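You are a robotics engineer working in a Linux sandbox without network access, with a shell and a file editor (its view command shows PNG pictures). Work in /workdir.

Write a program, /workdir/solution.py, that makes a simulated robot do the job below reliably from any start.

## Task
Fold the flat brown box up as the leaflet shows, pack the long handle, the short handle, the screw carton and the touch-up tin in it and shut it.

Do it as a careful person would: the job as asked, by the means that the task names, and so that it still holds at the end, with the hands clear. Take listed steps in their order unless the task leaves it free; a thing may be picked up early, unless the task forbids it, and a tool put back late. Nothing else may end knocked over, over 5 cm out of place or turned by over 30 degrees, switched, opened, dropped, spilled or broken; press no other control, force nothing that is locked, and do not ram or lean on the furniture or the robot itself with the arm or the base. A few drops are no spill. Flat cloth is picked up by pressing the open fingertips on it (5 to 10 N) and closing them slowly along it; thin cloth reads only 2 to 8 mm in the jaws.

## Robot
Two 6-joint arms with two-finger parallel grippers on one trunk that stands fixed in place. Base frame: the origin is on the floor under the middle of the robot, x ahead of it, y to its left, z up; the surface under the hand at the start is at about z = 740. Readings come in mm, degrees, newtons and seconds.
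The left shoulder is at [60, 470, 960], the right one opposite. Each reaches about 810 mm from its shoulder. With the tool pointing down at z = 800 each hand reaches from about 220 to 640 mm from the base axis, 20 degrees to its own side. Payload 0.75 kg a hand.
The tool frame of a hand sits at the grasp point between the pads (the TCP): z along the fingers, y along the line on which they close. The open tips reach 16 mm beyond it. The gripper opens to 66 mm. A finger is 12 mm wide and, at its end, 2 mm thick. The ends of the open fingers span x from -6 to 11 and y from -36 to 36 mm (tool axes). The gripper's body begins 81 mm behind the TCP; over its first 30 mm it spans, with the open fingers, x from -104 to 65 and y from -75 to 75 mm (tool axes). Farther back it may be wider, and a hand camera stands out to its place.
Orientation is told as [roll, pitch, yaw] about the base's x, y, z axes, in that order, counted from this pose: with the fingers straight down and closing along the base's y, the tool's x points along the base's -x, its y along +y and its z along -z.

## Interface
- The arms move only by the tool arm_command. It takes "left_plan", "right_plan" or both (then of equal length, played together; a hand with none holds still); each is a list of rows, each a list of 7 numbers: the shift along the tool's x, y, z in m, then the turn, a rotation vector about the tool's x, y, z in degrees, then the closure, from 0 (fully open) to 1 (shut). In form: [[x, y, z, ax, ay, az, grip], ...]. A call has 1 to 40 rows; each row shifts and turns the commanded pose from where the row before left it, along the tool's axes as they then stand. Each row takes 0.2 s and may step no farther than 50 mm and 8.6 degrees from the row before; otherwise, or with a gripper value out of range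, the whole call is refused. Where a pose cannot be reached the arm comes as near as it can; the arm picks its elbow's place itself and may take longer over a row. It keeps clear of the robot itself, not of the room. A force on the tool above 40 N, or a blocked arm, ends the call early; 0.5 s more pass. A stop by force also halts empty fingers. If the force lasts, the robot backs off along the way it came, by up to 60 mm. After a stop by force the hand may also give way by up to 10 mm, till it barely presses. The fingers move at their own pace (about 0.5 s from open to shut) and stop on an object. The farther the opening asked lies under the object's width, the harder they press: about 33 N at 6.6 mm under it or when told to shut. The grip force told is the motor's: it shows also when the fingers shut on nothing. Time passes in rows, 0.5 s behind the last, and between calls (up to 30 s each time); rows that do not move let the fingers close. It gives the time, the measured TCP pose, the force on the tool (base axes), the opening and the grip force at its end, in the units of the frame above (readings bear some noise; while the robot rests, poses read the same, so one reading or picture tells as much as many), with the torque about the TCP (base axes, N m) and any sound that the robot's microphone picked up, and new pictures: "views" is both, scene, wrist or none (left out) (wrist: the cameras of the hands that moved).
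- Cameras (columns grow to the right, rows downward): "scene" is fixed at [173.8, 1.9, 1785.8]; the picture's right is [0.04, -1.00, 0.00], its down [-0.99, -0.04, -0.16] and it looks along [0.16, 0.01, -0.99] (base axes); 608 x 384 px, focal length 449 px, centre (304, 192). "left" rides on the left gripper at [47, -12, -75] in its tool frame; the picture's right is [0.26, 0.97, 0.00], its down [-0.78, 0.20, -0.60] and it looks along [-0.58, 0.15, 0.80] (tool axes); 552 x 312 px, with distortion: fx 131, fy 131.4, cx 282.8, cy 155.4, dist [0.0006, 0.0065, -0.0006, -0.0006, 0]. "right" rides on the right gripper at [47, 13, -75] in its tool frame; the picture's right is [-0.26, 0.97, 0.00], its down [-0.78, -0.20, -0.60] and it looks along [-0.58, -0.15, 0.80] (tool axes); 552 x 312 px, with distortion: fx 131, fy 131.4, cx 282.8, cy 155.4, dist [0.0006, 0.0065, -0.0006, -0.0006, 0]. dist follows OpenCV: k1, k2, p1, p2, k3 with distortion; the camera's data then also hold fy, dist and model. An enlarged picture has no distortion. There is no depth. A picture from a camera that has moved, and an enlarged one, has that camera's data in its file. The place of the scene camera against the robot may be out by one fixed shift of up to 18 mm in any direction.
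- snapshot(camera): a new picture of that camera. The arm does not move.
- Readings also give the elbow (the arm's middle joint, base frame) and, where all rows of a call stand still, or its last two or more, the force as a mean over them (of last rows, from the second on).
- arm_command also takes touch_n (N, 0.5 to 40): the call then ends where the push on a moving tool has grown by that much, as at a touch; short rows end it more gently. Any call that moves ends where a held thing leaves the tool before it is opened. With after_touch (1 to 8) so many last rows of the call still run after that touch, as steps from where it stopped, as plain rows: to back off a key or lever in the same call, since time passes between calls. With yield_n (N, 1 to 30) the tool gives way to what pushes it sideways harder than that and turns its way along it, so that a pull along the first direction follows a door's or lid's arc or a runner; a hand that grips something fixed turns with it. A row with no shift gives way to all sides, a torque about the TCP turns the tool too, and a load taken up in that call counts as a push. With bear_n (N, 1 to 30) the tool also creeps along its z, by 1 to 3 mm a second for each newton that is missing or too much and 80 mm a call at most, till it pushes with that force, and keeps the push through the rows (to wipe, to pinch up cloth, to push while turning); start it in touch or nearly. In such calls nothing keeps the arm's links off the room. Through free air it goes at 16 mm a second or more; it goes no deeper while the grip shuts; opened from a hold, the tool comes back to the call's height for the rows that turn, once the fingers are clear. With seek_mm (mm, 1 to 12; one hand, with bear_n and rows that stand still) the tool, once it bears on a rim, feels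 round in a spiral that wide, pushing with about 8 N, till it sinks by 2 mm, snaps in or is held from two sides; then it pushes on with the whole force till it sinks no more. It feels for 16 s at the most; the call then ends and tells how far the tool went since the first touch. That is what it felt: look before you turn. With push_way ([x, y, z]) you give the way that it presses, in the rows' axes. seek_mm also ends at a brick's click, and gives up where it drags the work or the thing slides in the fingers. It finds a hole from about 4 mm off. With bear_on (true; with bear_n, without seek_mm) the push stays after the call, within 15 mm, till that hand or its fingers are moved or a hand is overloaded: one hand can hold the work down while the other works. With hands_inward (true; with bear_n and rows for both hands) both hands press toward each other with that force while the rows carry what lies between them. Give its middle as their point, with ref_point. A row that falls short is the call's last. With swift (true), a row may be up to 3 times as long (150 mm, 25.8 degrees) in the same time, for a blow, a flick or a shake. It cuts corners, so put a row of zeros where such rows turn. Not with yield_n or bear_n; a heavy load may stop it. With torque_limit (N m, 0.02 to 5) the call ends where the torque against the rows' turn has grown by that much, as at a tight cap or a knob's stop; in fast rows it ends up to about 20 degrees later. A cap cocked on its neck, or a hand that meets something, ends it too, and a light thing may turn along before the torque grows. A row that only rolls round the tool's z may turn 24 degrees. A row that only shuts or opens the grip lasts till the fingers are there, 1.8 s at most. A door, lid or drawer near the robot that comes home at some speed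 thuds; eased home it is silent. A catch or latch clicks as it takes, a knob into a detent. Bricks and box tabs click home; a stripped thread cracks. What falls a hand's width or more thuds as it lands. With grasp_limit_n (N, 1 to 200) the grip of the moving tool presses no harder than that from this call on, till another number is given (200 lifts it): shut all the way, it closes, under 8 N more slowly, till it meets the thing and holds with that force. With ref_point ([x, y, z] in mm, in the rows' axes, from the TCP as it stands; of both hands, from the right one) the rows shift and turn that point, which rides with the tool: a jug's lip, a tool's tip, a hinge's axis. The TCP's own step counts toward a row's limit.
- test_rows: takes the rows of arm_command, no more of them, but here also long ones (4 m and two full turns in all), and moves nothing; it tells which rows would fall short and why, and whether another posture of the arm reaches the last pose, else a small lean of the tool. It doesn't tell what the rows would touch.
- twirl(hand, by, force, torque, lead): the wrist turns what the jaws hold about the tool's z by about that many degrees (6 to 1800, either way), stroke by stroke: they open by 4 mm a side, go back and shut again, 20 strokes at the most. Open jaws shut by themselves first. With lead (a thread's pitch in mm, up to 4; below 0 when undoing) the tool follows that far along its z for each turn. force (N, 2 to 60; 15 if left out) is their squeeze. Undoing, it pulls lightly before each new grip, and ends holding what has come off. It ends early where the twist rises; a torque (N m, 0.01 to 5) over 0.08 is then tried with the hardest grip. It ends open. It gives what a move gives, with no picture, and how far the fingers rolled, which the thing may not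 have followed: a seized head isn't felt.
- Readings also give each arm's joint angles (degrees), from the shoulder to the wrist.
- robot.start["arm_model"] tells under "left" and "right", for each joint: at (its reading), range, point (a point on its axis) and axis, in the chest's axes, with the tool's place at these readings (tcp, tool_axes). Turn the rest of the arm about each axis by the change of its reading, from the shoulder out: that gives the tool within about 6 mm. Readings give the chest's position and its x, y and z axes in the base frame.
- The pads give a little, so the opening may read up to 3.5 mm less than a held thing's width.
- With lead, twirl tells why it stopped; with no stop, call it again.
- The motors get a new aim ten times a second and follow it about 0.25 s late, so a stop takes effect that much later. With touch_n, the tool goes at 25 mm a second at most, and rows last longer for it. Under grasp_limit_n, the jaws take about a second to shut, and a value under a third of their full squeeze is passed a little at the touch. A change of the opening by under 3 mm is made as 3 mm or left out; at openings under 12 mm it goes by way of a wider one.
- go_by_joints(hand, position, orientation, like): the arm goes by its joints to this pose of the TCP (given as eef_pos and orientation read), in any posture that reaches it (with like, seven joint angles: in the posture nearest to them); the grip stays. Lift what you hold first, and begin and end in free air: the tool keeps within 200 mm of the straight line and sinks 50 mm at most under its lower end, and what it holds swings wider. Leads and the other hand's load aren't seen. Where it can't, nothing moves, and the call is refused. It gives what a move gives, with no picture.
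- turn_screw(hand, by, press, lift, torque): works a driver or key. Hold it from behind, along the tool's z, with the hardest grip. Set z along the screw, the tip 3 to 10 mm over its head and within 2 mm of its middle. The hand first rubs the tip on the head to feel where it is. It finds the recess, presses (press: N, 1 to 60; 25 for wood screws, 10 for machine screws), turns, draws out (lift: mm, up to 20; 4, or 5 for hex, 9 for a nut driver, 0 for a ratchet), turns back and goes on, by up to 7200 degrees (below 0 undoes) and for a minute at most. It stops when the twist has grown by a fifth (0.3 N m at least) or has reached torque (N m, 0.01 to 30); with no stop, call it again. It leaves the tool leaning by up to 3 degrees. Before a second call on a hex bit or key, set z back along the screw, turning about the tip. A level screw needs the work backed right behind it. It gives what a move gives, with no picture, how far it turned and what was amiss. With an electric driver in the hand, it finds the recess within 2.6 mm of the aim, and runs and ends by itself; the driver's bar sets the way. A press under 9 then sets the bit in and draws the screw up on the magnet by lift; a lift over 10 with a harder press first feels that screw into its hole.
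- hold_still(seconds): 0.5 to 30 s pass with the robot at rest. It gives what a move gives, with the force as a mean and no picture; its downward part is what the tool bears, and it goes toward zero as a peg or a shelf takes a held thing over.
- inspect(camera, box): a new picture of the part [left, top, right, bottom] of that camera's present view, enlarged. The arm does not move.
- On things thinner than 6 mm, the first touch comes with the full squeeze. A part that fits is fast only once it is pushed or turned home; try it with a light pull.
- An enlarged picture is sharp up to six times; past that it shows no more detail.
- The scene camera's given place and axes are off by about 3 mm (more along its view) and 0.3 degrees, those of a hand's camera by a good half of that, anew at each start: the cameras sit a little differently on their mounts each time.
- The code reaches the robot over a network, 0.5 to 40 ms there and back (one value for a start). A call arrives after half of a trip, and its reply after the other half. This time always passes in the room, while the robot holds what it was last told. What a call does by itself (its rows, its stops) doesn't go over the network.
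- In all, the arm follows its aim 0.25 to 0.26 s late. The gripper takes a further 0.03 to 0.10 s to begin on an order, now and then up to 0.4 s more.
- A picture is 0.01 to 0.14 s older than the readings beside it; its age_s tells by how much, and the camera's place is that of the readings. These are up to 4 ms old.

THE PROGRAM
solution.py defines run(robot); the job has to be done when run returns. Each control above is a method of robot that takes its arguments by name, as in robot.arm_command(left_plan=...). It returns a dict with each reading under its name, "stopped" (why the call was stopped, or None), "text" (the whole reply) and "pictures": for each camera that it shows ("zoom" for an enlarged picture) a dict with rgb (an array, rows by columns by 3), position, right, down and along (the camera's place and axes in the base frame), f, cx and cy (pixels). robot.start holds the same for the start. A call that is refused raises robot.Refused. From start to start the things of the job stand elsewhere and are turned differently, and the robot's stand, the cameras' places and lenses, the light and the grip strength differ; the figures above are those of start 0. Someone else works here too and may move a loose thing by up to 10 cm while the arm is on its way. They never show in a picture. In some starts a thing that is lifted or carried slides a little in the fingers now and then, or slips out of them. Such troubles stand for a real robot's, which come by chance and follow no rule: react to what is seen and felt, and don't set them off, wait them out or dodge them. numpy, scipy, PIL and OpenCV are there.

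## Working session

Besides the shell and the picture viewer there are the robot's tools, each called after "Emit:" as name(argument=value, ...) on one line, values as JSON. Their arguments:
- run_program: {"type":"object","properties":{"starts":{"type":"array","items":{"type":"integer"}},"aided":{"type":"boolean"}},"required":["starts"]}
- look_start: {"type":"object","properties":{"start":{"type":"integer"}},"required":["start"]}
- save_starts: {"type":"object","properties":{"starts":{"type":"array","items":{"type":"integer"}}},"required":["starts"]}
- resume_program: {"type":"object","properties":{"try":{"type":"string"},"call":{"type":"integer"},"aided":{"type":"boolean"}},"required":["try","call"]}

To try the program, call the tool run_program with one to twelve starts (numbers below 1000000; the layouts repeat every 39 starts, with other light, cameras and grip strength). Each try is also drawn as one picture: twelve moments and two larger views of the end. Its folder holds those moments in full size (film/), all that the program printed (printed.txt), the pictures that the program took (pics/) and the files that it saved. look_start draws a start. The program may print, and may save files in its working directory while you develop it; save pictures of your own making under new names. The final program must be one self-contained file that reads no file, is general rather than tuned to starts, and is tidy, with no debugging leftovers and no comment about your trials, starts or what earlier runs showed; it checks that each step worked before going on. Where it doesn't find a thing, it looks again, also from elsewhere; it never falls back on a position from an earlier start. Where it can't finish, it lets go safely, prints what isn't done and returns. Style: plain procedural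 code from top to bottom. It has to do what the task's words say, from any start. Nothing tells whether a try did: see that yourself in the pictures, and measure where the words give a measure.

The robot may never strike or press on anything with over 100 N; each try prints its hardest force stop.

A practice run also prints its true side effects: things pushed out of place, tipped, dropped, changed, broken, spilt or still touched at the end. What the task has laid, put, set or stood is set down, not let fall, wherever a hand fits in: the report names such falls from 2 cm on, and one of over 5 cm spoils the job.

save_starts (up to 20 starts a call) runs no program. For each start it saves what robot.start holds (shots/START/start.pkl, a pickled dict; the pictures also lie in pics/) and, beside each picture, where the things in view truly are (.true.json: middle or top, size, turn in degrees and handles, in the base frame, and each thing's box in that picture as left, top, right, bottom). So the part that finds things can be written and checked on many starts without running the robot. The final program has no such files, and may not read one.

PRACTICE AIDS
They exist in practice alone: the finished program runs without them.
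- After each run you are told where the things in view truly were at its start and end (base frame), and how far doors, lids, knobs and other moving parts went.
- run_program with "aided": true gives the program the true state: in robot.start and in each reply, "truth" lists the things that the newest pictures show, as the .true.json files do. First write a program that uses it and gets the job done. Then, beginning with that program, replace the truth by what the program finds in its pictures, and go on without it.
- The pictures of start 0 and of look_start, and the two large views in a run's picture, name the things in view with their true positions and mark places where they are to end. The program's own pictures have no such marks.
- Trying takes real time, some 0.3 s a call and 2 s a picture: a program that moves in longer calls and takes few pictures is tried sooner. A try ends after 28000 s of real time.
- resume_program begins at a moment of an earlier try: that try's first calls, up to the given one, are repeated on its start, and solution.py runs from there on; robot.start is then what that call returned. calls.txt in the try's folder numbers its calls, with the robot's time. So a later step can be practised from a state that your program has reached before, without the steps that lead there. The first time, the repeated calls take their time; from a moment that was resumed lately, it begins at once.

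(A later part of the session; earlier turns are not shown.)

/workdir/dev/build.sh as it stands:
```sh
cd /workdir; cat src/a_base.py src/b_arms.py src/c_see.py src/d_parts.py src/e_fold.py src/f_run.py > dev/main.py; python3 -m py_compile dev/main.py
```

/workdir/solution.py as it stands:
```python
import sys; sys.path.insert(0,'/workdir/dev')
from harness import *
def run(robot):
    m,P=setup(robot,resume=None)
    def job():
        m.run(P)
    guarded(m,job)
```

```bash
cd /workdir && cat src/f_run.py src/d_parts.py
```

```text
# ---------------------------------------------------------------- the job

def attempt(action, arguments=(), changed=()):
    """Do something to the box, come clear of it whatever happens, and look at the result."""
    try:
        action(*arguments)
    except Trouble as trouble:
        print(f'{action.__name__}: {trouble}')
        state['trunk'] += 7 * (str(trouble) == TRUNK)
        let_go()
    look_at_box(*changed)


def bring_box():
    """Slide the box to a place that suits the present work, unless it is seen to lie well enough."""
    work = state['work']
    for slack in (17, 27, 40):
        goal = work_place(work)
        if drawback(box['place'], work) < drawback(goal, work) + slack:
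            return
        attempt(carry_tray if box['angles']['front wall'] > 80 else slide_blank, [goal])


def fold(panel, least, action, *arguments, carrying=()):
    """Repeat an action until the panel is seen to stand at this angle or more; carrying names others that it bends."""
    for _ in range(6):
        if box['angles'][panel] < least:
            bring_box()
            attempt(action, arguments, [panel, *carrying])
    if box['angles'][panel] < least:
        raise Trouble(f'the {panel} stays at {box["angles"][panel]:.0f} degrees')


def raise_panel(s, kind):
    """Crease a side or a wing unless it is well on its way, and fold it over."""
    panel = f'{END[s]} {kind}'
    if box['angles'][panel] < 38:
        attempt(*((crease_near_side, []) if panel == 'near side' else (crease_sideways, [s, kind])), [panel])
        bring_box()
    if box['angles'][panel] > 9:
        fold_over(s, kind)


def begin(robot):
    state.clear()
    state.update(robot=robot, reply=robot.start, scene=told_pose(robot.start['pictures']['scene']), adrift=False,
                 clicks=0, balks=0, work='near side', trunk=256)
    box.update(place=np.zeros(3), angles=dict.fromkeys(PANELS, 0.0))
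    packed.clear()
    for hand in SIDE:
        position, rotation = forward(hand, read_joints(hand))
        axes, eye = told_pose(robot.start['pictures'][hand])
        arms[hand] = {'offsets': np.zeros(6), 'gap': 66, 'camera axes': rotation.T @ axes, 'camera': (eye - position) @ rotation}
        come_to_rest(hand, read_joints(hand), (position, rotation))


def get_ready():
    for hand, s in SIDE.items():
        swing(hand, np.array([300, s * 450, 1000.0]), rot(z=-s * 90) @ DOWN)
    if not any(calibrate(higher) for higher in (40, 0, 20)):
        raise Trouble('the cameras could not be calibrated on the flat box')
    survey()
    places = [work_place(work) + [0, 80 * (work == 'tray'), 0] for work in NEEDS]
    clear_the_way(swept([box['place'], places[0]]) | swept(places))
    look_at_box()
    bring_box()
    if not calibrate():
        calibrate()
    look_at_box()


def fold_sides():
    for s, end in END.items():
        state['work'] = f'{end} side'
        fold(f'{end} side', 74, raise_panel, s, 'side')


def fold_ears():
    state['work'] = 'ears'
    for which in ('front', 'back'):
        for s, end in END.items():
            fold(f'{end} {which} ear', 60, fold_ear, s, which)


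def latch_front():
    """Roll the front wall over unless it is seen to stand, and press it home. Handling can make it spring open."""
    fold('front wall', 80, roll_front, carrying=('wall top', 'inner wall'))
    box['angles'].update({'wall top': 82, 'inner wall': 98})
    attempt(seat_front)


def fold_front():
    fold('front wall', 12, crease_front)
    latch_front()
    for s in END:
        attempt(pinch_back_ear, [s])


def fold_wings():
    state['work'] = 'tray'
    for s, end in END.items():
        fold(f'{end} wing', 80, raise_panel, s, 'wing')


def fold_lid_flap():
    latch_front()
    fold('flap', 45, fold_flap)
    latch_front()


def pack_parts():
    """Pack the parts one by one, until none is seen on the table any more."""
    for _ in range(3):
        survey()
        if len(packed) == len(PARTS):
            return
        for name in PARTS:
            for _ in range(4):
                if name not in packed:
                    shift_part(name, footprint(box_at(box['place'], box['angles']), 45), into_box=True)
    raise Trouble('could not pack the ' + ' and the '.join(name for name in PARTS if name not in packed))


def shut_box():
    angles = box['angles']
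    for _ in range(5):
        attempt(shut_lid if angles['back wall'] + angles['lid'] > 14 else crease_lid, [], ['back wall', 'lid'])
        angles = box['angles']
        if angles['back wall'] + angles['lid'] > 168:
            return
    raise Trouble('the lid does not stay shut')


JOB = (('getting the flat box into place', get_ready), ('folding the sides up', fold_sides),
       ('folding the ears in', fold_ears), ('rolling the front wall over', fold_front),
       ('folding the wings up', fold_wings), ('folding the flap up', fold_lid_flap),
       ('packing the parts', pack_parts), ('shutting the lid', shut_box))


def run(robot):
    begin(robot)
    for number, (_, stage) in enumerate(JOB):
        try:
            stage()
        except (Trouble, robot.Refused) as trouble:
            let_go()
            print(f'Stopped: {trouble}. Not done: ' + ', '.join(task for task, _ in JOB[number:]) + '.')
            return
    print('The box is folded, packed and shut.')
# ---------------------------------------------------------------- finding and moving the parts

NO_GRASP = 'no grasp is within reach'


def part_at(name, place):
    return [placed(place, solid) for solid in PARTS[name]['solids']]


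def other_parts(name):
    return [solid for other, place in parts.items() if other != name and place is not None
            for solid in part_at(other, place)]


def blot_out(views, solids, margin):
    """Let the views say nothing where these solids are."""
    for seen in views:
        hidden = footprint(solids, margin, seen['eye'])
        for key in ('card', 'thing', 'pale'):
            seen[key] = np.where(hidden, np.minimum(seen[key], 0), seen[key])


def fit_part(name, views, allowed, least=.42):
    """A part's place in the views, or None if it is not clearly there."""
    key = 'pale' if name == 'screw carton' else 'card'
    yaws = [0] if name == 'touch-up tin' else range(-180, 180, 6)
    place, score = search(PARTS[name]['solids'], merged(views, key, 11), merged(views, 'thing', 11), allowed, yaws, 2)
    place = climb(lambda values: covered(part_at(name, values), views, 'thing'), place, [3, 3, 4], 3)
    sure = agreement(part_at(name, place), views, 'thing')
    return place if score > least and sure > .6 else None


def find_leaflet(views):
    """The place of the leaflet's foot. It leans away from the robot."""
    def score(place):
        return covered([placed(place, LEAFLET)], views, 'paper')

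    places = [(x, y, yaw) for x in range(490, 790, 25) for y in range(-100, 401, 60) for yaw in (-9, 0, 9)]
    return climb(score, max(places, key=score), [8, 16, 3], 3)


def find_edge(blue):
    """The x from which on the blue table top is seen."""
    share = blue[90:940, 70:240].mean(0)
    step = share[12:] - share[:-12]
    return CORNER[0] + 70 + np.flatnonzero(step > max(step.max() / 2, .15)).max(initial=0)


def survey():
    """Find the parts that lie on the table, the bare table and the leaflet, from more places if need be."""
    area, views = table_corners(180, 720, -500, 120), []
    for x, y, lean in ((400, -430, 5), (420, -270, 15), (330, -200, 25), (480, -380, 20)):
        go(right=[viewpoint('right', x, y, 250, lean)] * 2, turn=8)
        if not views:
            views.append(view('scene', table_corners(180, 760, -500, 400)))
        views.append(view('right', area))
        if len(views) < 3:
            continue
        rest = [dict(seen) for seen in views]
        blot_out(rest, box_at(box['place'], box['angles']), 3)
        allowed = (GRID[..., 0] < 720) & ~footprint(box_at(box['place'], box['angles']), 8)
        parts.update(dict.fromkeys(PARTS))
        for least in (.65, .42):     # the clearly seen parts first, so that none is taken for a half hidden one
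            for name in PARTS:
                if parts[name] is None and (least > .5 or name not in packed):
                    parts[name] = fit_part(name, rest, allowed, least)
                    if parts[name] is not None:
                        blot_out(rest, part_at(name, parts[name]), 4)
                        packed.discard(name)
        if all(parts[name] is not None or name in packed for name in PARTS):
            break
    blue = np.any([seen['blue'] for seen in views], axis=0)
    state.update(bare=shrunk(grown(shrunk(blue, 4), 40), 36), edge=find_edge(blue), leaflet=find_leaflet(views))


def parking_places(name, taken):
    """Free places for a part beside the box, the handiest first."""
    leaflet = placed(state['leaflet'], LEAFLET)
    room = distance_to(taken | grown(~state['bare'], 10) | footprint([leaflet, *other_parts(name)], 10))
    low, high = np.vstack(PARTS[name]['solids']).min(0), np.vstack(PARTS[name]['solids']).max(0)
    spots = np.array([(x, y, 0) for x in np.linspace(low[0], high[0], 9) for y in (low[1], 0, high[1])])
    options = []
    for x in range(280, 600, 12):
        for y in range(-460, -190, 12):
            for yaw in range(-180, 180, 45):
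                columns, rows = (placed((x, y, yaw), spots)[:, :2] - CORNER).astype(int).T
                gaps = room[rows, columns]
                if gaps.min() > 4 and np.linalg.norm([x - 60, y + 470]) < 560:
                    options.append((8 * max(0, 14 - gaps.min()) + gaps.mean() + np.hypot(x - 420, y + 280) / 12, (x, y, yaw)))
    return [place for _, place in sorted(options)[:60]]


def grasp_point(grasp, place, height, gap):
    """The waypoint for a grasp of a part at place, with the lower fingertip this high when the jaws are open."""
    x, y, rotation, opening = grasp
    spot = np.array([x, y, height + abs(rotation[2, 1]) * opening / 2])
    spot[:2] += ((lowest_corner(rotation)[0] - 3) * rotation[:, 0] + 6 * rotation[:, 2])[:2]
    return waypoint(spot, rotation, 0, gap, place=place)


def robot_allows(goal, margin):
    """Whether the right hand can come down to this pose and keep this margin toward the trunk."""
    now, above = arms['right']['joints'], joints_for('right', goal[0] + [0, 0, 90], goal[1])
    poses = [arms['right']['command'], forward('right', (now + above) / 2), forward('right', above)]
    poses.append((poses[-1][0] - [margin, 0, 96], poses[-1][1]))
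    rows = [[*(end - start) @ axes / 1000, *rotvec(axes.T @ rotation), 0]
            for (start, axes), (end, rotation) in zip(poses, poses[1:])]
    return 'fall short' not in state['robot'].test_rows(right_plan=np.array(rows).tolist())['text']


def within_reach(goal):
    for rise in (0, 90):
        joints = joints_for('right', goal[0] + [0, 0, rise], goal[1])
        if joints is None or joints[2] < 19 or abs(joints[5]) > 160 or abs(joints[3]) > 80 or not 20 < joints[4] < 120:
            return False
    return np.linalg.norm(wrist_of('right', *goal[:2])) < REACH


def choose_grasp(name, goals, into_box):
    """The most upright grasp that reaches the part and one of the goals, with room for the fingers.

    Into the box a part goes held by its middle and nearly upright; to be moved on the table it may be held askew.
    """
    place, margin = parts[name], (10, 18, 4)[state['balks'] % 3]
    room = distance_to(footprint(other_parts(name), 0))
    postures = [(lean, 0) for lean in range(-15, 16, 5)]
    if not into_box:
        postures = [(lean, tilt) for lean in range(-40, 41, 5) for tilt in (0, -5, 5, -10, 10)]
    options = []
    for x, y, turn, width in PARTS[name]['grips']:
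        for opening in (min(66, width + 22), min(66, width + 12)) if abs(x) < 20 or not into_box else ():
            fingers = [(x, y, 0) + rot(z=turn) @ [dx, s * (opening / 2 + 5), 0] for s in (-1, 1) for dx in (-6, 6)]
            columns, rows = (placed(place, fingers)[:, :2] - CORNER).astype(int).T
            cost = min(abs(x), 25) + (width + 22 - opening) + 6 * max(0, 10 - room[rows, columns].min())
            for lean, tilt in postures:
                rotation = rot(z=turn) @ rot(y=lean) @ rot(x=tilt) @ DOWN
                options.append((cost + abs(lean) + 2.5 * abs(tilt), width, (x, y, rotation, opening)))
    for _, width, grasp in sorted(options, key=lambda option: option[0]):
        pick = grasp_point(grasp, place, 3, width)
        if within_reach(pick):
            goal = next((goal for goal in goals if within_reach(grasp_point(grasp, goal, 3, width))), None)
            if goal is not None and robot_allows(pick, margin) and robot_allows(grasp_point(grasp, goal, 3, width), 4):
                return grasp, width, goal
    return None


def look_at_part(name):
    """Measure a part's place anew with the right hand's camera; None if it is no longer about there."""
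    place = parts[name]
    views = [view('right', placed(place, prism(rectangle(-95, 95, -60, 60), 20)))]
    blot_out(views, box_at(box['place'], box['angles']) + other_parts(name), 2)
    parts[name] = fit_part(name, views, np.linalg.norm(GRID[..., :2] - place[:2], axis=2) < 25)
    if parts[name] is not None and 'handle' not in name:
        period = 180 if name == 'screw carton' else 1e-6
        parts[name][2] = place[2] + (parts[name][2] - place[2] + period / 2) % period - period / 2


def move_part(name, grasp, width, goal, into_box):
    """Pick a part up and set it down at the goal."""
    opening = grasp[3]
    hover = grasp_point(grasp, parts[name], 80, 66)
    go(right=[stay('right', rise=max(0, hover[0][2] - aim('right')[0][2])), hover, hover], turn=8)
    look_at_part(name)
    place = parts[name]
    if place is None:
        raise Trouble(f'the {name} is not where it was')
    go(right=[grasp_point(grasp, place, height, opening) for height in (35, 22, 10, 3, 2)], step=12)
    go(right=[grasp_point(grasp, place, 3.5, 0)] * 10, grasp_limit_n=PARTS[name]['squeeze'])
    parts[name] = None
    if not -5 < gap_of('right') - width < 4:
        raise Trouble(f'the jaws did not close on the {name}')
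    way = [grasp_point(grasp, place, height, 0) for height in (12, 25, 45)]
    if into_box:
        front = placed(box['place'], [relative(box['place'], [*goal[:2], 0])[0], -175, 0])
        way += [grasp_point(grasp, (*front[:2], goal[2]), height, 0) for height in (45, 82)]
    go(right=way + [grasp_point(grasp, goal, 82 if into_box else 45, 0)], step=20)
    floor = 3 * into_box
    go(right=[grasp_point(grasp, goal, floor + height, 0) for height in (40, 22, 14, 8, 4, 3.5)], step=12)
    held = -5 < gap_of('right') - width < 4
    loose = min(66, width + 9)
    go(right=[grasp_point(grasp, goal, floor + height, loose) for height in (3.5, 3.5, 3.5, 90)], step=15)
    if not held:
        raise Trouble(f'the {name} was lost on the way')
    if into_box:
        packed.add(name)
    else:
        parts[name] = np.array(goal, float)


def shift_part(name, taken, into_box=False):
    """Move a part into its slot if that is wanted and within reach, else to a place that is not taken."""
    try:
        if parts[name] is None:
            raise Trouble(f'the {name} was not found')
        plan = None
        if into_box:
            x, y, _ = placed(box['place'], [*PARTS[name]['slot'], 0])
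            slots = [(x, y, box['place'][2] + turn) for turn in (0, 180)]
            plan = choose_grasp(name, slots, True)
        into_box = plan is not None
        plan = plan or choose_grasp(name, parking_places(name, taken), False)
        if plan is None:
            raise Trouble(NO_GRASP)
        move_part(name, *plan, into_box)
        if into_box:
            look_at_box()
    except Trouble as trouble:
        print(f'Moving the {name}: {trouble}')
        state['balks'] += str(trouble) in (TRUNK, NO_GRASP)
        if into_box and abs(relative(box['place'], aim('right')[0])[:2]).max() < 105:
            packed.add(name)    # let go over the tray; the survey tells if it has landed outside
        let_go()
        look_at_box()
        survey()


def swept(places):
    """The part of the table that the flat box and the fingers round it cover, at and between these places."""
    outlines = [placed(place, prism(rectangle(-half, half, -front, 350), 0))
                for place in places for half, front in ((115, 192), (150, 150))]
    return footprint([np.vstack(outlines)], 22)


def clear_the_way(taken):
    """Move the parts that lie on the taken part of the table out of it."""
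    for _ in range(9):
        in_the_way = [name for name, place in parts.items()
                      if place is None or (footprint(part_at(name, place), 0) & taken).any()]
        if not in_the_way:
            return
        shift_part(in_the_way[0], taken)
    raise Trouble('the parts could not be moved out of the way')
```

```bash
cd /workdir && cat src/c_see.py
```

```text
# ---------------------------------------------------------------- pictures as maps of the table

CORNER = np.array([100, -540])      # maps have 1 mm cells, with x along the columns and y along the rows
GRID = np.dstack([*np.meshgrid(np.arange(100, 800), np.arange(-540, 720)), np.full((1260, 700), TABLE)])


def project(picture, rotation, eye, points):
    """Pixels and depths of points, for a camera with these axes at eye."""
    seen = (points - eye) @ rotation
    depth = seen[..., 2]
    a, b = seen[..., 0] / np.maximum(depth, 1), seen[..., 1] / np.maximum(depth, 1)
    if picture.get('dist') is not None:
        k1, k2, p1, p2, k3 = picture['dist']
        square = a * a + b * b
        swell = 1 + square * (k1 + square * (k2 + square * k3))
        a, b = (a * swell + 2 * p1 * a * b + p2 * (square + 2 * a * a),
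                b * swell + p1 * (square + 2 * b * b) + 2 * p2 * a * b)
    column, row = a * picture['f'] + picture['cx'], b * picture.get('fy', picture['f']) + picture['cy']
    return np.stack([column, row], -1), depth


def told_pose(picture):
    return rot(*rotvec(np.array([picture[axis] for axis in ('right', 'down', 'along')]).T)), np.array(picture['position'])


def camera_pose(camera):
    """The axes and the position of a camera as it stands now."""
    if camera == 'scene':
        return state['scene']
    position, rotation = true_pose(camera, read_joints(camera))
    return rotation @ arms[camera]['camera axes'], position + rotation @ arms[camera]['camera']


def close_up(camera, points, pose=None):
    """An enlarged picture of the part of a camera's view that holds these points."""
    lens = state['robot'].start['pictures'][camera]
    height, width = lens['rgb'].shape[:2]
    pixels = project(lens, *(pose or camera_pose(camera)), points)[0]
    low = np.clip(pixels.min(0), 0, [width - 60, height - 40])
    high = np.clip(pixels.max(0), low + [60, 40], [width, height])
    return state['robot'].inspect(camera=camera, box=[int(x) for x in (*low, *high)])['pictures']['zoom']


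def on_table(layer, picture, rotation, eye, cells=GRID):
    """The values of a picture's layer at these cells of the table; 0 where they are out of view."""
    pixels, depth = project(picture, rotation, eye, cells)
    pixels = np.where(depth[..., None] > 20, np.clip(pixels - .5, -9, 9999), -9).astype(np.float32)
    return cv2.remap(layer, pixels, None, cv2.INTER_LINEAR)


def warmth_and_light(picture):
    """Warmth is about 0.25 for card and brass, 0.08 for white, grey and black, and 0 for the blue table."""
    rgb = cv2.GaussianBlur(picture['rgb'].astype(np.float32), (0, 0), .75)
    light = rgb.sum(-1)
    layers = np.dstack([(rgb[..., 0] - rgb[..., 2]) / (light + 15), light])
    for sample in (on_table(layers, picture, *told_pose(picture), GRID[40:1150:4, 185:400:4]), layers):
        bluish = sample[(sample[..., 0] < .03) & (sample[..., 1] > 120), 0]
        if len(bluish) > 100:
            return layers[..., 0] - np.percentile(bluish, 35), light
    return layers[..., 0] + .06, light


def distance_to(mask):
    return cv2.distanceTransform((~mask).astype(np.uint8), cv2.DIST_L2, 3)


def grown(mask, by):
    return distance_to(mask) <= by


def shrunk(mask, by):
    return ~grown(~mask, by)


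def map_of(picture, rotation, eye):
    """A picture laid onto the table, as evidence for card, for pale things and for any thing (+) or bare table (-)."""
    warmth, light = cv2.split(on_table(np.dstack(warmth_and_light(picture)), picture, rotation, eye))
    distance = np.linalg.norm(GRID - eye, axis=2)
    weight = np.clip(picture['f'] * (eye[2] - TABLE) / distance ** 2, 0, 1) * np.clip((light - 60) / 50, 0, 1)
    stripe = (warmth < -.13) & (light > 60)     # the deep blue band on the screw carton
    blue = (warmth < .04) & (light > 90) & ~stripe
    share = cv2.blur(blue.astype(np.float32), (91, 91))
    usual = (cv2.blur(light * blue, (91, 91)) + .02 * np.median(light[blue] if blue.any() else 250)) / (share + .02)
    pale = np.clip((light / usual - 1.35) / .2, -1, 1)
    grey = grown(shrunk(~blue & (warmth < .16), 2.5), 4)
    card = np.clip((warmth - .13) / .07, -1, 1) * ~grey
    white = shrunk(grown(shrunk((pale > 0) & (warmth < .16) | stripe, 1), 8), 7)
    thing = np.where(white, 1, np.maximum(card, pale * (pale > 0) - (pale <= 0)))
    maps = dict(card=card, thing=thing, pale=np.where(white, 1, -abs(card)), paper=np.where(white, 1, -1 * blue))
    return dict({key: (value * weight).astype(np.float32) for key, value in maps.items()}, eye=eye, blue=blue & ~white)


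def view(camera, points):
    """Take a close-up of these points and lay it onto the table."""
    return map_of(close_up(camera, points), *camera_pose(camera))


def silhouette(solids, eye, border=0):
    """What these solids hide of the table from eye, as a mask and the window of the map that it belongs to."""
    outlines = []
    for solid in solids:
        stretch = (eye[2] - TABLE) / np.maximum(eye[2] - solid[:, 2:], 40)
        outlines.append(eye[:2] + (solid[:, :2] - eye[:2]) * stretch - CORNER)
    corners, size = np.vstack(outlines), np.array(GRID.shape[1::-1])
    low = np.clip(corners.min(0) - border - 1, 0, size - 1).astype(int)
    high = np.clip(corners.max(0) + border + 2, low + 1, size).astype(int)
    mask = np.zeros((high - low)[::-1], np.uint8)
    for outline in outlines:
        cv2.fillConvexPoly(mask, cv2.convexHull(((outline - low) * 16).astype(np.int32)), 1, shift=4)
    return mask, np.s_[low[1]:high[1], low[0]:high[0]]


def footprint(solids, margin, eye=(0, 0, 1e6)):
    """The silhouette of these solids with a margin round it, as a mask of the whole map."""
    whole = np.zeros(GRID.shape[:2], bool)
    if solids:
        mask, window = silhouette(solids, np.array(eye), margin)
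        whole[window] = grown(mask > 0, margin)
    return whole


def covered(solids, views, key):
    """All the evidence that the solids' silhouettes cover."""
    total = 0
    for seen in views:
        mask, window = silhouette(solids, seen['eye'])
        total += cv2.mean(seen[key][window], mask)[0] * cv2.countNonZero(mask)
    return total


def agreement(solids, views, key):
    """From 1 for an outline that lies on the edges in the views, down to 0 for one that is not seen there."""
    support = seen_at_all = length = 0
    for seen in views:
        mask, window = silhouette(solids, seen['eye'], 9)
        inside = mask > 0
        for sign, band in ((1, shrunk(inside, 1.5) & ~shrunk(inside, 7)), (-1, grown(inside, 8) & ~grown(inside, 2.5))):
            support += sign * seen[key][window][band].sum()
            seen_at_all += abs(seen[key][window][band]).sum()
            length += band.sum() / len(views)
    return support / max(seen_at_all, .1 * length, 1)


def climb(score, values, steps, halvings=4):
    """Improve the values one at a time, in ever finer steps."""
    values, steps = np.array(values, float), np.array(steps, float)
    best = score(values)
    for _ in range(halvings + 1):
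        for _ in range(8):
            before = best
            for step in np.diag(steps):
                for sign in (1, -1):
                    while (trial := score(values + sign * step)) > best:
                        best, values = trial, values + sign * step
            if best == before:
                break
        steps /= 2
    return values


def merged(views, key, height):
    """The views' evidence as one map, for things at this height over the table."""
    total, weight = np.zeros(GRID.shape[:2], np.float32), 1e-6
    for seen in views:
        scale = 1 - height / (seen['eye'][2] - TABLE)
        shift = (seen['eye'][:2] - CORNER) * (1 - scale)
        layer = cv2.warpAffine(seen[key], np.array([[scale, 0, shift[0]], [0, scale, shift[1]]]), GRID.shape[1::-1])
        total, weight = total + layer, weight + abs(layer)
    return total / np.maximum(weight, .1)


def search(solids, inner, outer, allowed, yaws, cell):
    """The allowed place where the solids' footprint best covers one map and stands out from another; and how well."""
    inner, outer, allowed = (cv2.resize(layer.astype(np.float32), None, fx=1 / cell, fy=1 / cell,
                                        interpolation=cv2.INTER_AREA) for layer in (inner, outer, allowed))
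    reach = int((np.linalg.norm(np.vstack(solids)[:, :2], axis=1).max() + 16) / cell)
    best, place = -9, None
    for yaw in yaws:
        stamp = np.zeros((2 * reach + 1,) * 2, np.uint8)
        for solid in solids:
            outline = (solid @ rot(z=yaw).T)[:, :2] / cell + reach
            cv2.fillConvexPoly(stamp, cv2.convexHull((outline * 16).astype(np.int32)), 1, shift=4)
        ring = grown(stamp > 0, 14 / cell) & ~grown(stamp > 0, 5 / cell)
        inside = cv2.filter2D(inner, -1, stamp / stamp.sum(), borderType=cv2.BORDER_CONSTANT)
        clear = -cv2.filter2D(outer, -1, ring / ring.sum(), borderType=cv2.BORDER_CONSTANT)
        score = (inside + clear) / 4 + np.minimum(inside, clear) / 2
        _, top, _, spot = cv2.minMaxLoc(np.where(allowed > .5, score, -2))
        if top > best:
            best, place = top, np.array([*(CORNER + (np.array(spot) + .5) * cell - .5), yaw])
    return place, best


# ---------------------------------------------------------------- finding the box

def box_at(place, angles):
    return [placed(place, solid) for solid in box_solids(angles)]


def fit_box(views, place, free=(), changed=()):
    """The box's place and angles that best explain the views. Free panels may be a little off, changed ones anywhere."""
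    believed = np.array([box['angles'][name] for name in free])
    least = np.array([-45 if name.endswith(' ear') else 0 for name in free])
    most = np.array([93 if name in ('back wall', 'lid', 'front wall') else 150 for name in free])

    def score(values):
        beyond = values[3:] - np.clip(values[3:], least, most)
        doubt = np.minimum(((values[3:] - believed) / 10) ** 2, 9).sum() + 20 * abs(beyond).sum()
        angles = dict(box['angles'], **dict(zip(free, values[3:])))
        return covered(box_at(values[:3], angles), views, 'card') - 12 * doubt

    values = np.r_[climb(lambda moved: score(np.r_[moved, believed]), place, [4, 4, 1], 1), believed]
    trials = np.array([values])
    for name in changed:
        angles = np.arange(0, most[free.index(name)], 6 * len(changed))
        trials = np.repeat(trials, len(angles), 0)
        trials[:, 3 + free.index(name)] = np.resize(angles, len(trials))
    values = max([values, *trials], key=score)
    values = climb(score, values, [2, 2, .6] + [6] * len(free), 3)
    angles = dict(box['angles'], **dict(zip(free, values[3:])))
    return values[:3], angles, agreement(box_at(values[:3], angles), views, 'card')


def search_box(views, allowed):
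    card = merged(views, 'card', 0)
    return search(box_solids(box['angles']), card, card, allowed, range(-180, 180, 3), 4)[0]


def table_corners(x0, x1, y0, y1):
    return placed((0, 0, 0), prism(rectangle(x0, x1, y0, y1), 30))


def viewpoint(hand, x, y, height, lean):
    """A waypoint for looking down from this height over the table, toward the other hand's side."""
    s = SIDE[hand]
    return waypoint([x, y, height], rot(x=-s * lean) @ rot(z=-s * 90) @ DOWN, gap=66, place=(0, 0, 0))


def stand_aside():
    go(**{hand: [viewpoint(hand, 330, s * 380, 230, 0)] for hand, s in SIDE.items()})


def find_blank():
    """Find the flat box anywhere on the table, with more cameras from more sides if need be."""
    views = []
    stand_aside()
    for y, lean in ((None, 0), (330, 10), (150, 25)):
        if y is not None:
            go(left=[viewpoint('left', 380, y, 300, lean)] * 2)
            views.append(view('left', table_corners(110, 680, -220, 700)))
        views.append(view('scene', table_corners(110, 680, -220, 700)))
        place, _, sure = fit_box(views, search_box(views, GRID[..., 0] < 620))
        if sure > .6:
            box['place'] = place
            return
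    raise Trouble('the flat box was not found')


def stand_back(farther=0):
    """Take both hands to where their cameras look down at the box from its two ends."""
    x, y = np.clip(box['place'][:2], [350, -90], [410, 230])
    beyond = 330 if box['angles']['front wall'] > 60 and y < 0 else 230
    goals = {'left': viewpoint('left', x, y + beyond + farther, 220, 30),
             'right': viewpoint('right', x, min(y, 100) - 170 - farther, 220, 36)}
    try:
        go(*[[goal] for goal in goals.values()], turn=8)
    except Trouble:
        let_go()
        state['adrift'] = True
    if state['adrift']:
        for hand, goal in goals.items():
            swing(hand, *goal[:2])
        go(*[[goal] for goal in goals.values()])
        state['adrift'] = False


def look_at_box(*changed):
    """Measure where the box is and how its panels stand; changed names the panels that were just worked on."""
    free = [name for name, (parent, *_) in PANELS.items()
            if name in changed or box['angles'][name] > 3 or name.endswith(' ear') and box['angles'][parent] > 30]
    for farther, margin in ((0, 45), (70, 150), (140, 150)):
        stand_back(farther)
        corners = np.vstack(box_at(box['place'], box['angles']))
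        around = np.vstack([corners + [dx, dy, 0] for dx in (-margin, margin) for dy in (-margin, margin)])
        views = [view(camera, around) for camera in ('scene', 'left', 'right')]
        place = box['place']
        if farther:
            place = search_box(views, np.linalg.norm(GRID[..., :2] - place[:2], axis=2) < 160)
        place, angles, sure = fit_box(views, place, free, changed)
        if sure > .75:
            box.update(place=place, angles=angles)
            return
    raise Trouble('the box was not found again')


# ---------------------------------------------------------------- calibrating hands and cameras on the flat box

def blank_marks():
    """Marks (point, normal, tangent) on the flat box's outer edge and on its dark slits."""
    flat = footprint(box_at((450, 0, 0), dict.fromkeys(PANELS, 0)), 0)
    edge = []
    for name, (*_, shape) in PANELS.items():
        outline = shape[len(shape) // 2:]
        for start, end in zip(outline, np.roll(outline, -1, 0)):
            length = np.linalg.norm(end - start)
            normal = np.cross(end - start, [0, 0, 1]) / length
            normal *= np.sign(normal @ (start - outline.mean(0)))
            for point in np.linspace(start, end, 2 * max(1, int(length / 4)) + 1)[1::2]:
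                column, row = np.round((point + 5 * normal)[:2] + [450, 0] - CORNER).astype(int)
                if not flat[row, column] and not (name == 'inner wall' and 35 < abs(point[0]) < 76):
                    edge.append((point, normal, (end - start) / length))
    slits = [((s * u, -84.75, 2.2), (0, 1, 0), (1, 0, 0)) for s in END for u in range(40, 72, 3)]
    slits += [((s * 102.5, v, 2.5), (1, 0, 0), (0, 1, 0)) for s in END for v in range(96, 136, 4)]
    return np.array(edge), np.array(slits)


EDGE, SLITS = blank_marks()


def profiles(picture, rotation, eye, marks, layers, reach):
    """For the marks in view: which they are, their pixels, their normals there and the layers sampled along these."""
    points, normals, tangents = marks.transpose(1, 0, 2)
    pixels, depth = project(picture, rotation, eye, points)
    tangent = project(picture, rotation, eye, points + tangents)[0] - pixels
    normal = tangent[:, ::-1] * [1, -1] / (np.linalg.norm(tangent, axis=1, keepdims=True) + 1e-9)
    normal *= np.sign(((project(picture, rotation, eye, points + normals)[0] - pixels) * normal).sum(1, keepdims=True))
    shown = (depth > 20) & (pixels > 4).all(1) & (pixels < np.array(layers[0].shape[::-1]) - 4).all(1)
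    spots = pixels[shown, None] + np.arange(-reach, reach + .1, .5)[:, None] * normal[shown, None] - .5
    samples = [map_coordinates(layer, [spots[..., 1], spots[..., 0]], order=1, mode='nearest') for layer in layers]
    return points[shown], pixels[shown], normal[shown], *samples


def peaks(response, least):
    """For each row of half-pixel samples: how far its peak lies from the middle, and whether it is a clear one."""
    rows, top = np.arange(len(response)), response.argmax(1)
    inner = np.clip(top, 1, response.shape[1] - 2)
    before, at, after = (response[rows, inner + k] for k in (-1, 0, 1))
    offset = (inner - (response.shape[1] - 1) / 2) / 2 + (before - after) / np.minimum(before - 2 * at + after, -1e-6) / 4
    return offset[:, None], (at > least) & (top == inner)


def locate_camera(picture, rotation, eye, reaches, loose=5):
    """Refine a camera's pose in the box frame on the flat box's edges. Gives the pose and its spread, or None."""
    layers = warmth_and_light(picture)
    change = np.zeros(6)
    for reach in reaches:
        pose = rot(*change[3:]) @ rotation, eye + change[:3]
        marks = EDGE.copy()
        marks[((pose[1] - EDGE[:, 0]) * EDGE[:, 1]).sum(1) > 0, 0, 2] = .5     # an edge that faces the camera shows its foot
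        points, pixels, normals, warmth, light = profiles(picture, *pose, marks, layers, reach + 3)
        plausible = (warmth[:, :-12] > .17) & (warmth[:, 12:] < .07) & (light[:, 12:] > 100)
        offset, clear = peaks((warmth[:, 4:-8] - warmth[:, 8:-4]) * plausible, .05)
        found = [(points[clear], (pixels + offset * normals)[clear], normals[clear])]
        if reach <= 6:
            points, pixels, normals, warmth, light = profiles(picture, *pose, SLITS, layers, 8)
            beside = np.minimum(light[:, :1], light[:, -1:])
            dark = np.maximum(.85 * beside - light, 0)
            clear = (warmth[:, 0] > .17) & (warmth[:, -1] > .17) & (dark > .15 * beside).any(1)
            offset = dark @ np.arange(-8, 8.1, .5)[:, None] / (dark.sum(1, keepdims=True) + 1e-6)
            found.append((points[clear], (pixels + offset * normals)[clear], normals[clear]))
        points, targets, normals = (np.vstack(column) for column in zip(*found))
        if len(points) < 15:
            return None

        def misfit(values):
            pixels = project(picture, rot(*values[3:]) @ rotation, eye + values[:3], points)[0]
            soft = max(.4, reach / 8)
            return np.r_[soft * np.arcsinh(((pixels - targets) * normals).sum(1) / soft), values[:3] / 30, values[3:] / loose]

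        fit = least_squares(misfit, change, max_nfev=20)
        change = fit.x
    if (abs(fit.fun) < .7).sum() < 70:
        return None
    return rot(*change[3:]) @ rotation, eye + change[:3], np.sqrt(np.diag(np.linalg.inv(fit.jac.T @ fit.jac)))


def locate_mount(hand):
    """Find where a hand's camera truly sits from the edges of the open fingertips in its picture."""
    arm, marks = arms[hand], []
    for s in (-1, 1):
        y = s * gap_of(hand) / 2
        for start, direction, normal, spots in (((-2, y, 16), (1, 0, 0), (0, 0, 1), np.linspace(1.5, 8.2, 8)),
                                                ((-2, y, 16), (-.141, 0, -1), (-1, -s, 0), np.linspace(3, 30, 14)),
                                                ((7.7, y + s * 3.16, 16), (.205, s * .431, -1), (1, s, 0),
                                                 np.linspace(3, 30, 14))):
            marks += [(start + spot * np.array(direction), normal, direction) for spot in spots]
    marks, axes, told = np.array(marks), arm['camera axes'], arm['camera']
    picture = close_up(hand, np.array([(x, y, 16) for x in (-22, 42) for y in (-55, 55)]), (axes, told))
    light = cv2.GaussianBlur(picture['rgb'].max(2).astype(np.float32), (0, 0), 1)
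    for reach in (20, 10, 5, 3):
        points, pixels, normals, samples = profiles(picture, axes, arm['camera'], marks, [light], reach + 2)
        offset, clear = peaks(samples[:, 4:] - samples[:, :-4], 10)

        def misfit(eye):
            off = project(picture, axes, eye, points)[0] - pixels - offset * normals
            return np.r_[(off * normals).sum(1)[clear], (eye - told) / 10]

        arm['camera'] = least_squares(misfit, arm['camera'], loss='cauchy', f_scale=reach / 5).x
    arm['mount'] = arm['camera']


def photograph_blank(hand, middle, higher):
    """Pictures of the flat box from many postures of the wrist, each with the joints' readings."""
    s, shots = SIDE[hand], []
    for dx, dy, z, yaw, outward, sideways in ((0, 60, 130, 45, 10, 0), (20, 0, 90, -10, 25, 10), (0, 30, 90, 90, 20, 25),
                                              (30, 40, 80, 140, 25, 20), (-30, 20, 100, 100, 20, -25),
                                              (-20, -30, 70, 60, 33, 0), (-30, 80, 140, 0, -5, 5)):
        position = np.array([middle[0] + dx, middle[1] + s * dy, TABLE + z + higher])
        bearing = np.degrees(np.arctan2(*(position - shoulder(hand))[1::-1]))
        rotation = rot(z=bearing) @ rot(s * sideways, -outward) @ rot(z=-s * yaw - bearing) @ DOWN
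        go(**{hand: [(position, rotation, 66, np.zeros(3))] * 2}, turn=8, views='wrist')
        shots.append((hand, read_joints(hand), state['reply']['pictures'][hand]))
        if 'mount' not in arms[hand] and len(shots) == 6:
            locate_mount(hand)
    go(**{hand: [stay(hand, rise=60), viewpoint(hand, 330, s * 380, 230, 0)]}, turn=8)
    return shots


def calibrate(higher=0):
    """Find the joints' offsets, the cameras' true poses and the flat box's place, so that all pictures agree."""
    def seen_from_above():
        stand_aside()
        return fit_box([view('scene', table_corners(110, 680, -220, 700))], box['place'])[0]

    find_blank()
    before = seen_from_above()
    x, y = np.clip(box['place'][0], 340, 420), box['place'][1]
    shots = photograph_blank('left', (x, max(y, 10)), higher)
    shots += photograph_blank('right', (x - 20, np.clip(y - 70, -60, 30)), higher)
    if abs(seen_from_above() - before).max() > 6:      # the box was moved meanwhile
        return False
    start = np.r_[box['place'], *[np.r_[arms[hand]['offsets'], arms[hand]['camera']] for hand in SIDE]]
    prior = np.r_[box['place'], *[np.r_[np.zeros(6), arms[hand]['mount']] for hand in SIDE]]
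    spread = np.array([20, 20, 3] + ([1.5, 1.5, 1.5, 3, 3, 3] + [.5] * 3) * 2)

    def camera_in_box(values, hand, joints):
        own = values[3:12] if hand == 'left' else values[12:]
        position, rotation = forward(hand, joints + own[:6])
        return (rot(z=-values[2]) @ rotation @ arms[hand]['camera axes'],
                relative(values[:3], position + rotation @ own[6:]))

    def misfit(values):
        terms = [(values - prior) / spread]
        for hand, joints, (rotation, eye, loose) in located:
            axes, position = camera_in_box(values, hand, joints)
            terms += [(position - eye) / (.3 + loose[:3].max() / 2), rotvec(axes @ rotation.T) / (.1 + loose[3:].max() / 2)]
        return np.concatenate(terms)

    for reaches in ((28, 18, 10, 6, 4, 3), (12, 6, 4, 3), (6, 4, 3)):
        located = [(hand, joints, locate_camera(picture, *camera_in_box(start, hand, joints), reaches))
                   for hand, joints, picture in shots]
        located = [shot for shot in located if shot[2]]
        fit = least_squares(misfit, start, loss='cauchy', f_scale=1.5)
        start = fit.x
    good = [hand for (hand, *_), off in zip(located, fit.fun[21:].reshape(-1, 6)) if abs(off).max() < 4]
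    if min(good.count(hand) for hand in SIDE) < 3:
        return False
    box['place'] = fit.x[:3]
    for hand, own in zip(SIDE, fit.x[3:].reshape(2, 9)):
        arms[hand].update(offsets=own[:6], camera=own[6:])
    calibrate_scene()
    return True


def calibrate_scene():
    """Correct the scene camera's pose, so that it sees the flat box where the hands' cameras do."""
    place = box['place']
    rotation, eye = told_pose(state['robot'].start['pictures']['scene'])
    picture = close_up('scene', placed(place, prism(rectangle(-185, 185, -230, 390), 0)))
    seen = [map_of(picture, rotation, eye)]
    flat = box_at(place, box['angles'])
    eye = eye - [*climb(lambda shift: covered([solid + [*shift, 0] for solid in flat], seen, 'card'), [0, 0], [8, 8]), 0]
    pose = locate_camera(picture, rot(z=-place[2]) @ rotation, relative(place, eye), (10, 6, 4, 3), loose=.2)
    state['scene'] = (rot(z=place[2]) @ pose[0], placed(place, pose[1])) if pose else (rotation, eye)
```

```bash
cd /workdir && cat dev/sol.sh dev/ed.py; ls dev; cat dev/harness*.py 2>/dev/null | head -150; ls runs | tail -30
```

```text
#!/bin/sh
# usage: sol.sh "python statements" [resume-ck]
R=None; [ -n "$2" ] && R="'/workdir/$2'"
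sh /workdir/dev/build.sh
cat > /workdir/solution.py <<EOT
import sys; sys.path.insert(0,'/workdir/dev')
from harness import *
def run(robot):
    m,P=setup(robot,resume=$R)
    def job():
        $1
    guarded(m,job)
EOT
def sub(path, old, new):
    s=open(path).read()
    assert old in s, (path, old[:70])
    open(path,'w').write(s.replace(old,new,1))
def between(path, start, end, new):
    s=open(path).read(); i=s.index(start); j=s.index(end,i+1) if end else len(s)
    open(path,'w').write(s[:i]+new+s[j:])
A,B,C,D,E,F=['/workdir/src/'+n+'.py' for n in 'a_base b_arms c_see d_parts e_fold f_run'.split()]
__pycache__
build.sh
cal1.py
cal2.py
calre.py
dry.py
dry2.py
dryall.sh
e1.py
e2.py
ed.py
edge.py
edge2.py
exp.sh
fr.py
fr2.py
fr3.py
harness.py
kin.py
kp.py
last.sh
leaf.py
lib0.py
main.py
model0.py
mont.py
moved.py
partre.py
rect.py
refit.png
refit.py
rl.sh
sol.sh
steps.py
sum.py
surre.py
t_margin.py
tips.py
tl.py
top.py
x83.py
x_doubleV.py
"dev wrapper round main.py: logs, truth comparison, checkpoints"
import sys,pickle,time,copy,traceback,importlib.util,types
import numpy as np
np.set_printoptions(suppress=True,linewidth=200,precision=1)
def load_main(path='/workdir/dev/main.py'):
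    m=types.ModuleType('main'); exec(compile(open(path).read(),path,'exec'),m.__dict__); return m
NM={'left side':'near side','right side':'far side','front wall':'front wall','wall top':'wall top','inner wall':'inner wall','back wall':'back wall','lid':'lid','lid flap':'flap','left front ear':'near front ear','right front ear':'far front ear','left back ear':'near back ear','right back ear':'far back ear','left lid wing':'near wing','right lid wing':'far wing'}
SH={'near side':'nS','far side':'fS','front wall':'F','wall top':'T','inner wall':'I','back wall':'B','lid':'L','flap':'P','near front ear':'nfe','far front ear':'ffe','near back ear':'nbe','far back ear':'fbe','near wing':'nW','far wing':'fW'}
PIV={'near side':(-101.5,0),'far side':(101.5,0),'front wall':(0,-91.5),'back wall':(0,91.5),'wall top':(0,-139.5),'inner wall':(0,-145.8),'lid':(0,139.5),'flap':(0,311.7),'near front ear':(-125.35,-88.5),'far front ear':(125.35,-88.5),'near back ear':(-125.35,88.5),'far back ear':(125.35,88.5),'near wing':(-97,225.6),'far wing':(97,225.6)}
def f(v,n=0): return '['+' '.join(f'{x:.{n}f}' for x in v)+']'
def truth_box(m,T):
    ang=dict.fromkeys(m.PANELS,0.); ang.update({NM[k[15:]]:t['now'] for k,t in T.items() if k[15:] in NM})
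    fr={None:(np.eye(3),np.zeros(3))}
    for n,(par,h,ax,_) in m.PANELS.items():
        R=m.rot(*np.multiply(ax,ang[n])); Rp,tp=fr[par]; fr[n]=Rp@R,Rp@(h-R@h)+tp
    A=[];B=[]
    for k,t in T.items():
        if k=='flat brown box': A.append([0,0]);B.append(t['centre'][:2])
        n=NM.get(k[15:])
        if n: R,p=fr[m.PANELS[n][0]]; A.append((R@[*PIV[n],1.5]+p)[:2]);B.append(t['pivot'][:2])
    if len(A)<3: return None,ang
    A=np.array(A,float);B=np.array(B);a=A-A.mean(0);b=B-B.mean(0)
    yaw=np.degrees(np.arctan2((a[:,0]*b[:,1]-a[:,1]*b[:,0]).sum(),(a*b).sum()))
    return np.r_[B.mean(0)-m.rot(z=yaw)[:2,:2]@A.mean(0),yaw],ang
class Proxy:
    def __init__(s,robot,m,start=None,n=0):
        s.r=robot;s.m=m;s.start=start or robot.start;s.Refused=robot.Refused;s.n=n;s.T={};s.fresh={};s.shown={};s.take(robot.start)
    def take(s,r):
        for t in r.get('truth') or []: s.T[t['name']]=t; s.fresh[t['name']]=t
    def __getattr__(s,name):
        def call(**kw):
            if name=='arm_command' and s.__dict__.get('film'): kw.setdefault('views',s.film)
            s.n+=1; r=getattr(s.r,name)(**kw); s.take(r); m=s.m
            if name=='inspect': s.pic=r['pictures']['zoom']
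            if 'left_eef_pos' in r:
                fn=[x.name for x in traceback.extract_stack() if x.filename.endswith('main.py')]
                fn=[x for x in fn if x not in('go','follow','take_front_wall','leave_front_wall','stand_aside')][-1:]; old=m.state.get('reply'); m.state['reply']=r; t=''
                for h in ('left','right'):
                    if 'joints' in m.arms.get(h,{}) :
                        p=m.true_pose(h,m.read_joints(h))[0]
                        t+=f" {h[0].upper() if h+'_plan' in kw else h[0]}{f(m.relative(m.box['place'],p))}e{f(m.lag_of(h))}F{f(r[h+'_ft_force'])}g{r[h+'_finger_gap']:.0f}"+(f"/{r[h+'_grasp_force']:.0f}" if r[h+'_grasp_force']>2 and r[h+'_finger_gap']>1 else '')
                m.state['reply']=old
                ch=' '.join(f"{SH[NM[k[15:]]]}={v['now']:.0f}" for k,v in s.T.items() if k[15:] in NM and abs(v['now']-s.shown.get(k,0))>1.5 and not s.shown.update({k:v['now']}))
                ex=[l[:150] for l in r['text'].split('\n') if l.startswith(('stopped','heard')) or 'out of reach' in l]
                print(('#! ' if any('heard' not in l for l in ex) else '')+str(s.n),*fn,t,ch,*ex)
            return r
        return call
def setup(robot,resume=None,use_truth=False,out=True):
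    m=load_main(); 
    if out: sys.stdout=open('out.txt','w',buffering=1)
    if resume:
        d=pickle.load(open(resume,'rb')); P=Proxy(robot,m,d['start'],d['n']); P.T={**d['T'],**P.T}
        for k in('state','arms','box','parts'): getattr(m,k).update(d[k])
        m.state.update(robot=P,reply=d['state']['reply']); m.state.setdefault('trunk',256); m.state.setdefault('edge',200); m.state.setdefault('balks',0); m.state.setdefault('work','near side')
        m.packed.update(d.get('packed',set(m.PARTS)-set(d['parts'])))
        L=m.state.get('leaflet')
        if L is not None and L.ndim==2:
            ys=np.where(L.any(1))[0][40:-40]; k,c=np.polyfit(ys-540,L[ys].argmax(1)+100,1); m.state['leaflet']=np.array([c+k*(ys.mean()-540),ys.mean()-540,-np.degrees(np.arctan(k))])
    else: P=Proxy(robot,m)
    m.P=P; P.data=[]; P.shots=[]
    def save():
        pickle.dump(dict(start=P.start,n=P.n,T=P.T,state={k:v for k,v in m.state.items() if k!='robot'},arms=m.arms,box={k:v for k,v in m.box.items() if k!='views'},parts=m.parts,packed=m.packed),open(f'ck{P.n}.pkl','wb'))
    m.save=save
    map_of=m.map_of
    def map2(pic,R,eye): P.shots.append((pic,R,eye)); return map_of(pic,R,eye)
    m.map_of=map2
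    def record(kind,before,**kw):
        P.data.append(dict(kind=kind,n=P.n,shots=P.shots,T=dict(P.T),before=before,after=copy.deepcopy({k:v for k,v in m.box.items() if k!='views'}),parts=copy.deepcopy(m.parts),**kw)); P.shots=[]
    def wrap(name,after,ck=False):
        fn=getattr(m,name)
        def w(*a,**k):
            P.fresh={}; P.shots=[]; before=copy.deepcopy({k:v for k,v in m.box.items() if k!='views'}); t=time.process_time(); r=None
            try: r=fn(*a,**k); return r
            finally:
                record(name,before,args=a); print(f'# {P.n} {name} {time.process_time()-t:.0f}s',after(a,r))
                if ck: save()
        w.__name__=name; setattr(m,name,w)
    def box_line(a,r):
        tp,ta=truth_box(m,P.fresh); b=m.box; s=f(b['place'],1)
        if tp is not None:
            d=b['place']-tp; s+=' err'+f(d,1)
            if use_truth and 'bias' in m.state: b['place']=tp+m.state['bias']
            else: m.state['bias']=d
        _,ta=truth_box(m,P.T)
        s+=' '+' '.join(f"{SH[k]}{ta[k]:.0f}/{b['angles'][k]:.0f}" for k in SH if k in a or abs(ta[k]-b['angles'][k])>6 or abs(ta[k]-P.shown.get('#'+k,0))>3)
        P.shown.update({'#'+k:v for k,v in ta.items()})
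        if use_truth and P.T: b['angles']=ta
        return s+f" sure {getattr(m,'sure',0):.2f}"
    fit_box=m.fit_box
    def fb(*a,**k):
        r=fit_box(*a,**k); m.sure=r[2]; return r
    m.fit_box=fb
    def part_err(n):
        p=m.parts.get(n); t=P.T.get(n)
        if p is None: return n[:5]+' None'
        if t is None: return n[:5]+f(p)
        per=360 if 'handle' in n else 180
        return n[:5]+f(p[:2])+'err'+f([*(p[:2]-t['centre'][:2]),0 if 'tin' in n else (p[2]-t['yaw']+per/2)%per-per/2])
    def cal_line(a,r):
        m.state.pop('bias',None)
        return f"{r} {box_line((),r)} "+' '.join(f(m.arms[h]['offsets'],1) for h in m.arms)+' scene'+f(m.state['scene'][1]-P.start['pictures']['scene']['position'])
    wrap('look_at_box',box_line,True); wrap('find_blank',box_line); wrap('calibrate',cal_line,True)
    wrap('survey',lambda a,r:' '.join(part_err(n) for n in m.parts if n not in m.packed)+f" edge{m.state.get('edge')}",True); wrap('look_at_part',lambda a,r:part_err(a[0]))
    m.print=lambda *a:print('#!',*a)
    m.finish=lambda:pickle.dump(P.data,open('data.pkl','wb'))
    return m,P
def guarded(m,fn):
    try: fn()
    except Exception: print('#! '+traceback.format_exc().replace('\n','\n#! ')[-900:])
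    finally: m.finish()
074_start40
074_start48
074_start53
074_start55
074_start60
074_start61
075_start55
076_start55
077_start55
078_start55
079_start101
079_start103
079_start107
079_start87
079_start92
079_start99
080_start107
081_start103
082_start103
083_start103
084_start103
085_start103
086_start119
086_start121
087_start123
087_start128
087_start137
087_start142
087_start148
087_start149
```

```bash
cd /workdir && sed -n '/^# 439/,/^# 45[0-9] look_at_box/p' runs/087_start148/out.txt | cut -c1-260; ls runs/087_start148/ck4*
```

```text
# 439 look_at_box 1s [402.0 -54.2 -2.3] err[-9.9 0.4 -0.7] T89/60 I90/98 nfe90/77 ffe90/76 sure 0.98
442 move_part  l[-13 330 237]e[0 -0 -1]F[-3 1 -1]g66 R[187 -119 95]e[0 -1 -1]F[-0 1 1]g66 
# 443 look_at_part 2s short[574 -170]err[-8 4 0]
444 move_part  l[-13 329 237]e[0 -0 -1]F[-2 1 0]g66 R[188 -115 19]e[1 1 1]F[-5 -3 3]g38 
445 move_part  l[-13 329 237]e[1 -0 -1]F[-2 0 -0]g66 R[187 -115 20]e[1 1 0]F[12 7 7]g16/21 
446 move_part  l[-13 329 237]e[1 -1 -1]F[-2 0 0]g66 R[-24 15 94]e[-0 0 -4]F[-9 -12 -2]g16/21 
447 move_part  l[-13 329 237]e[1 -1 -1]F[-1 1 1]g66 R[-22 18 37]e[1 3 14]F[1 -1 21]g16/21 
448 move_part  l[-13 329 237]e[1 -1 -1]F[-0 0 0]g66 R[-25 15 106]e[-1 0 -3]F[0 -0 -6]g25 
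449 stand_back  L[-12 331 237]e[2 1 -1]F[-3 -1 0]g66 R[8 -173 237]e[1 -0 -1]F[8 3 -1]g66 
# 452 look_at_box 2s [325.0 -58.2 -29.1] err[-4.9 -1.4 0.4] nS92/79 T89/60 I90/98 nfe90/77 ffe90/78 fbe95/102 sure 0.93
runs/087_start148/ck402.pkl
runs/087_start148/ck414.pkl
runs/087_start148/ck421.pkl
runs/087_start148/ck426.pkl
runs/087_start148/ck439.pkl
runs/087_start148/ck452.pkl
runs/087_start148/ck465.pkl
runs/087_start148/ck478.pkl
runs/087_start148/ck483.pkl
runs/087_start148/ck493.pkl
```

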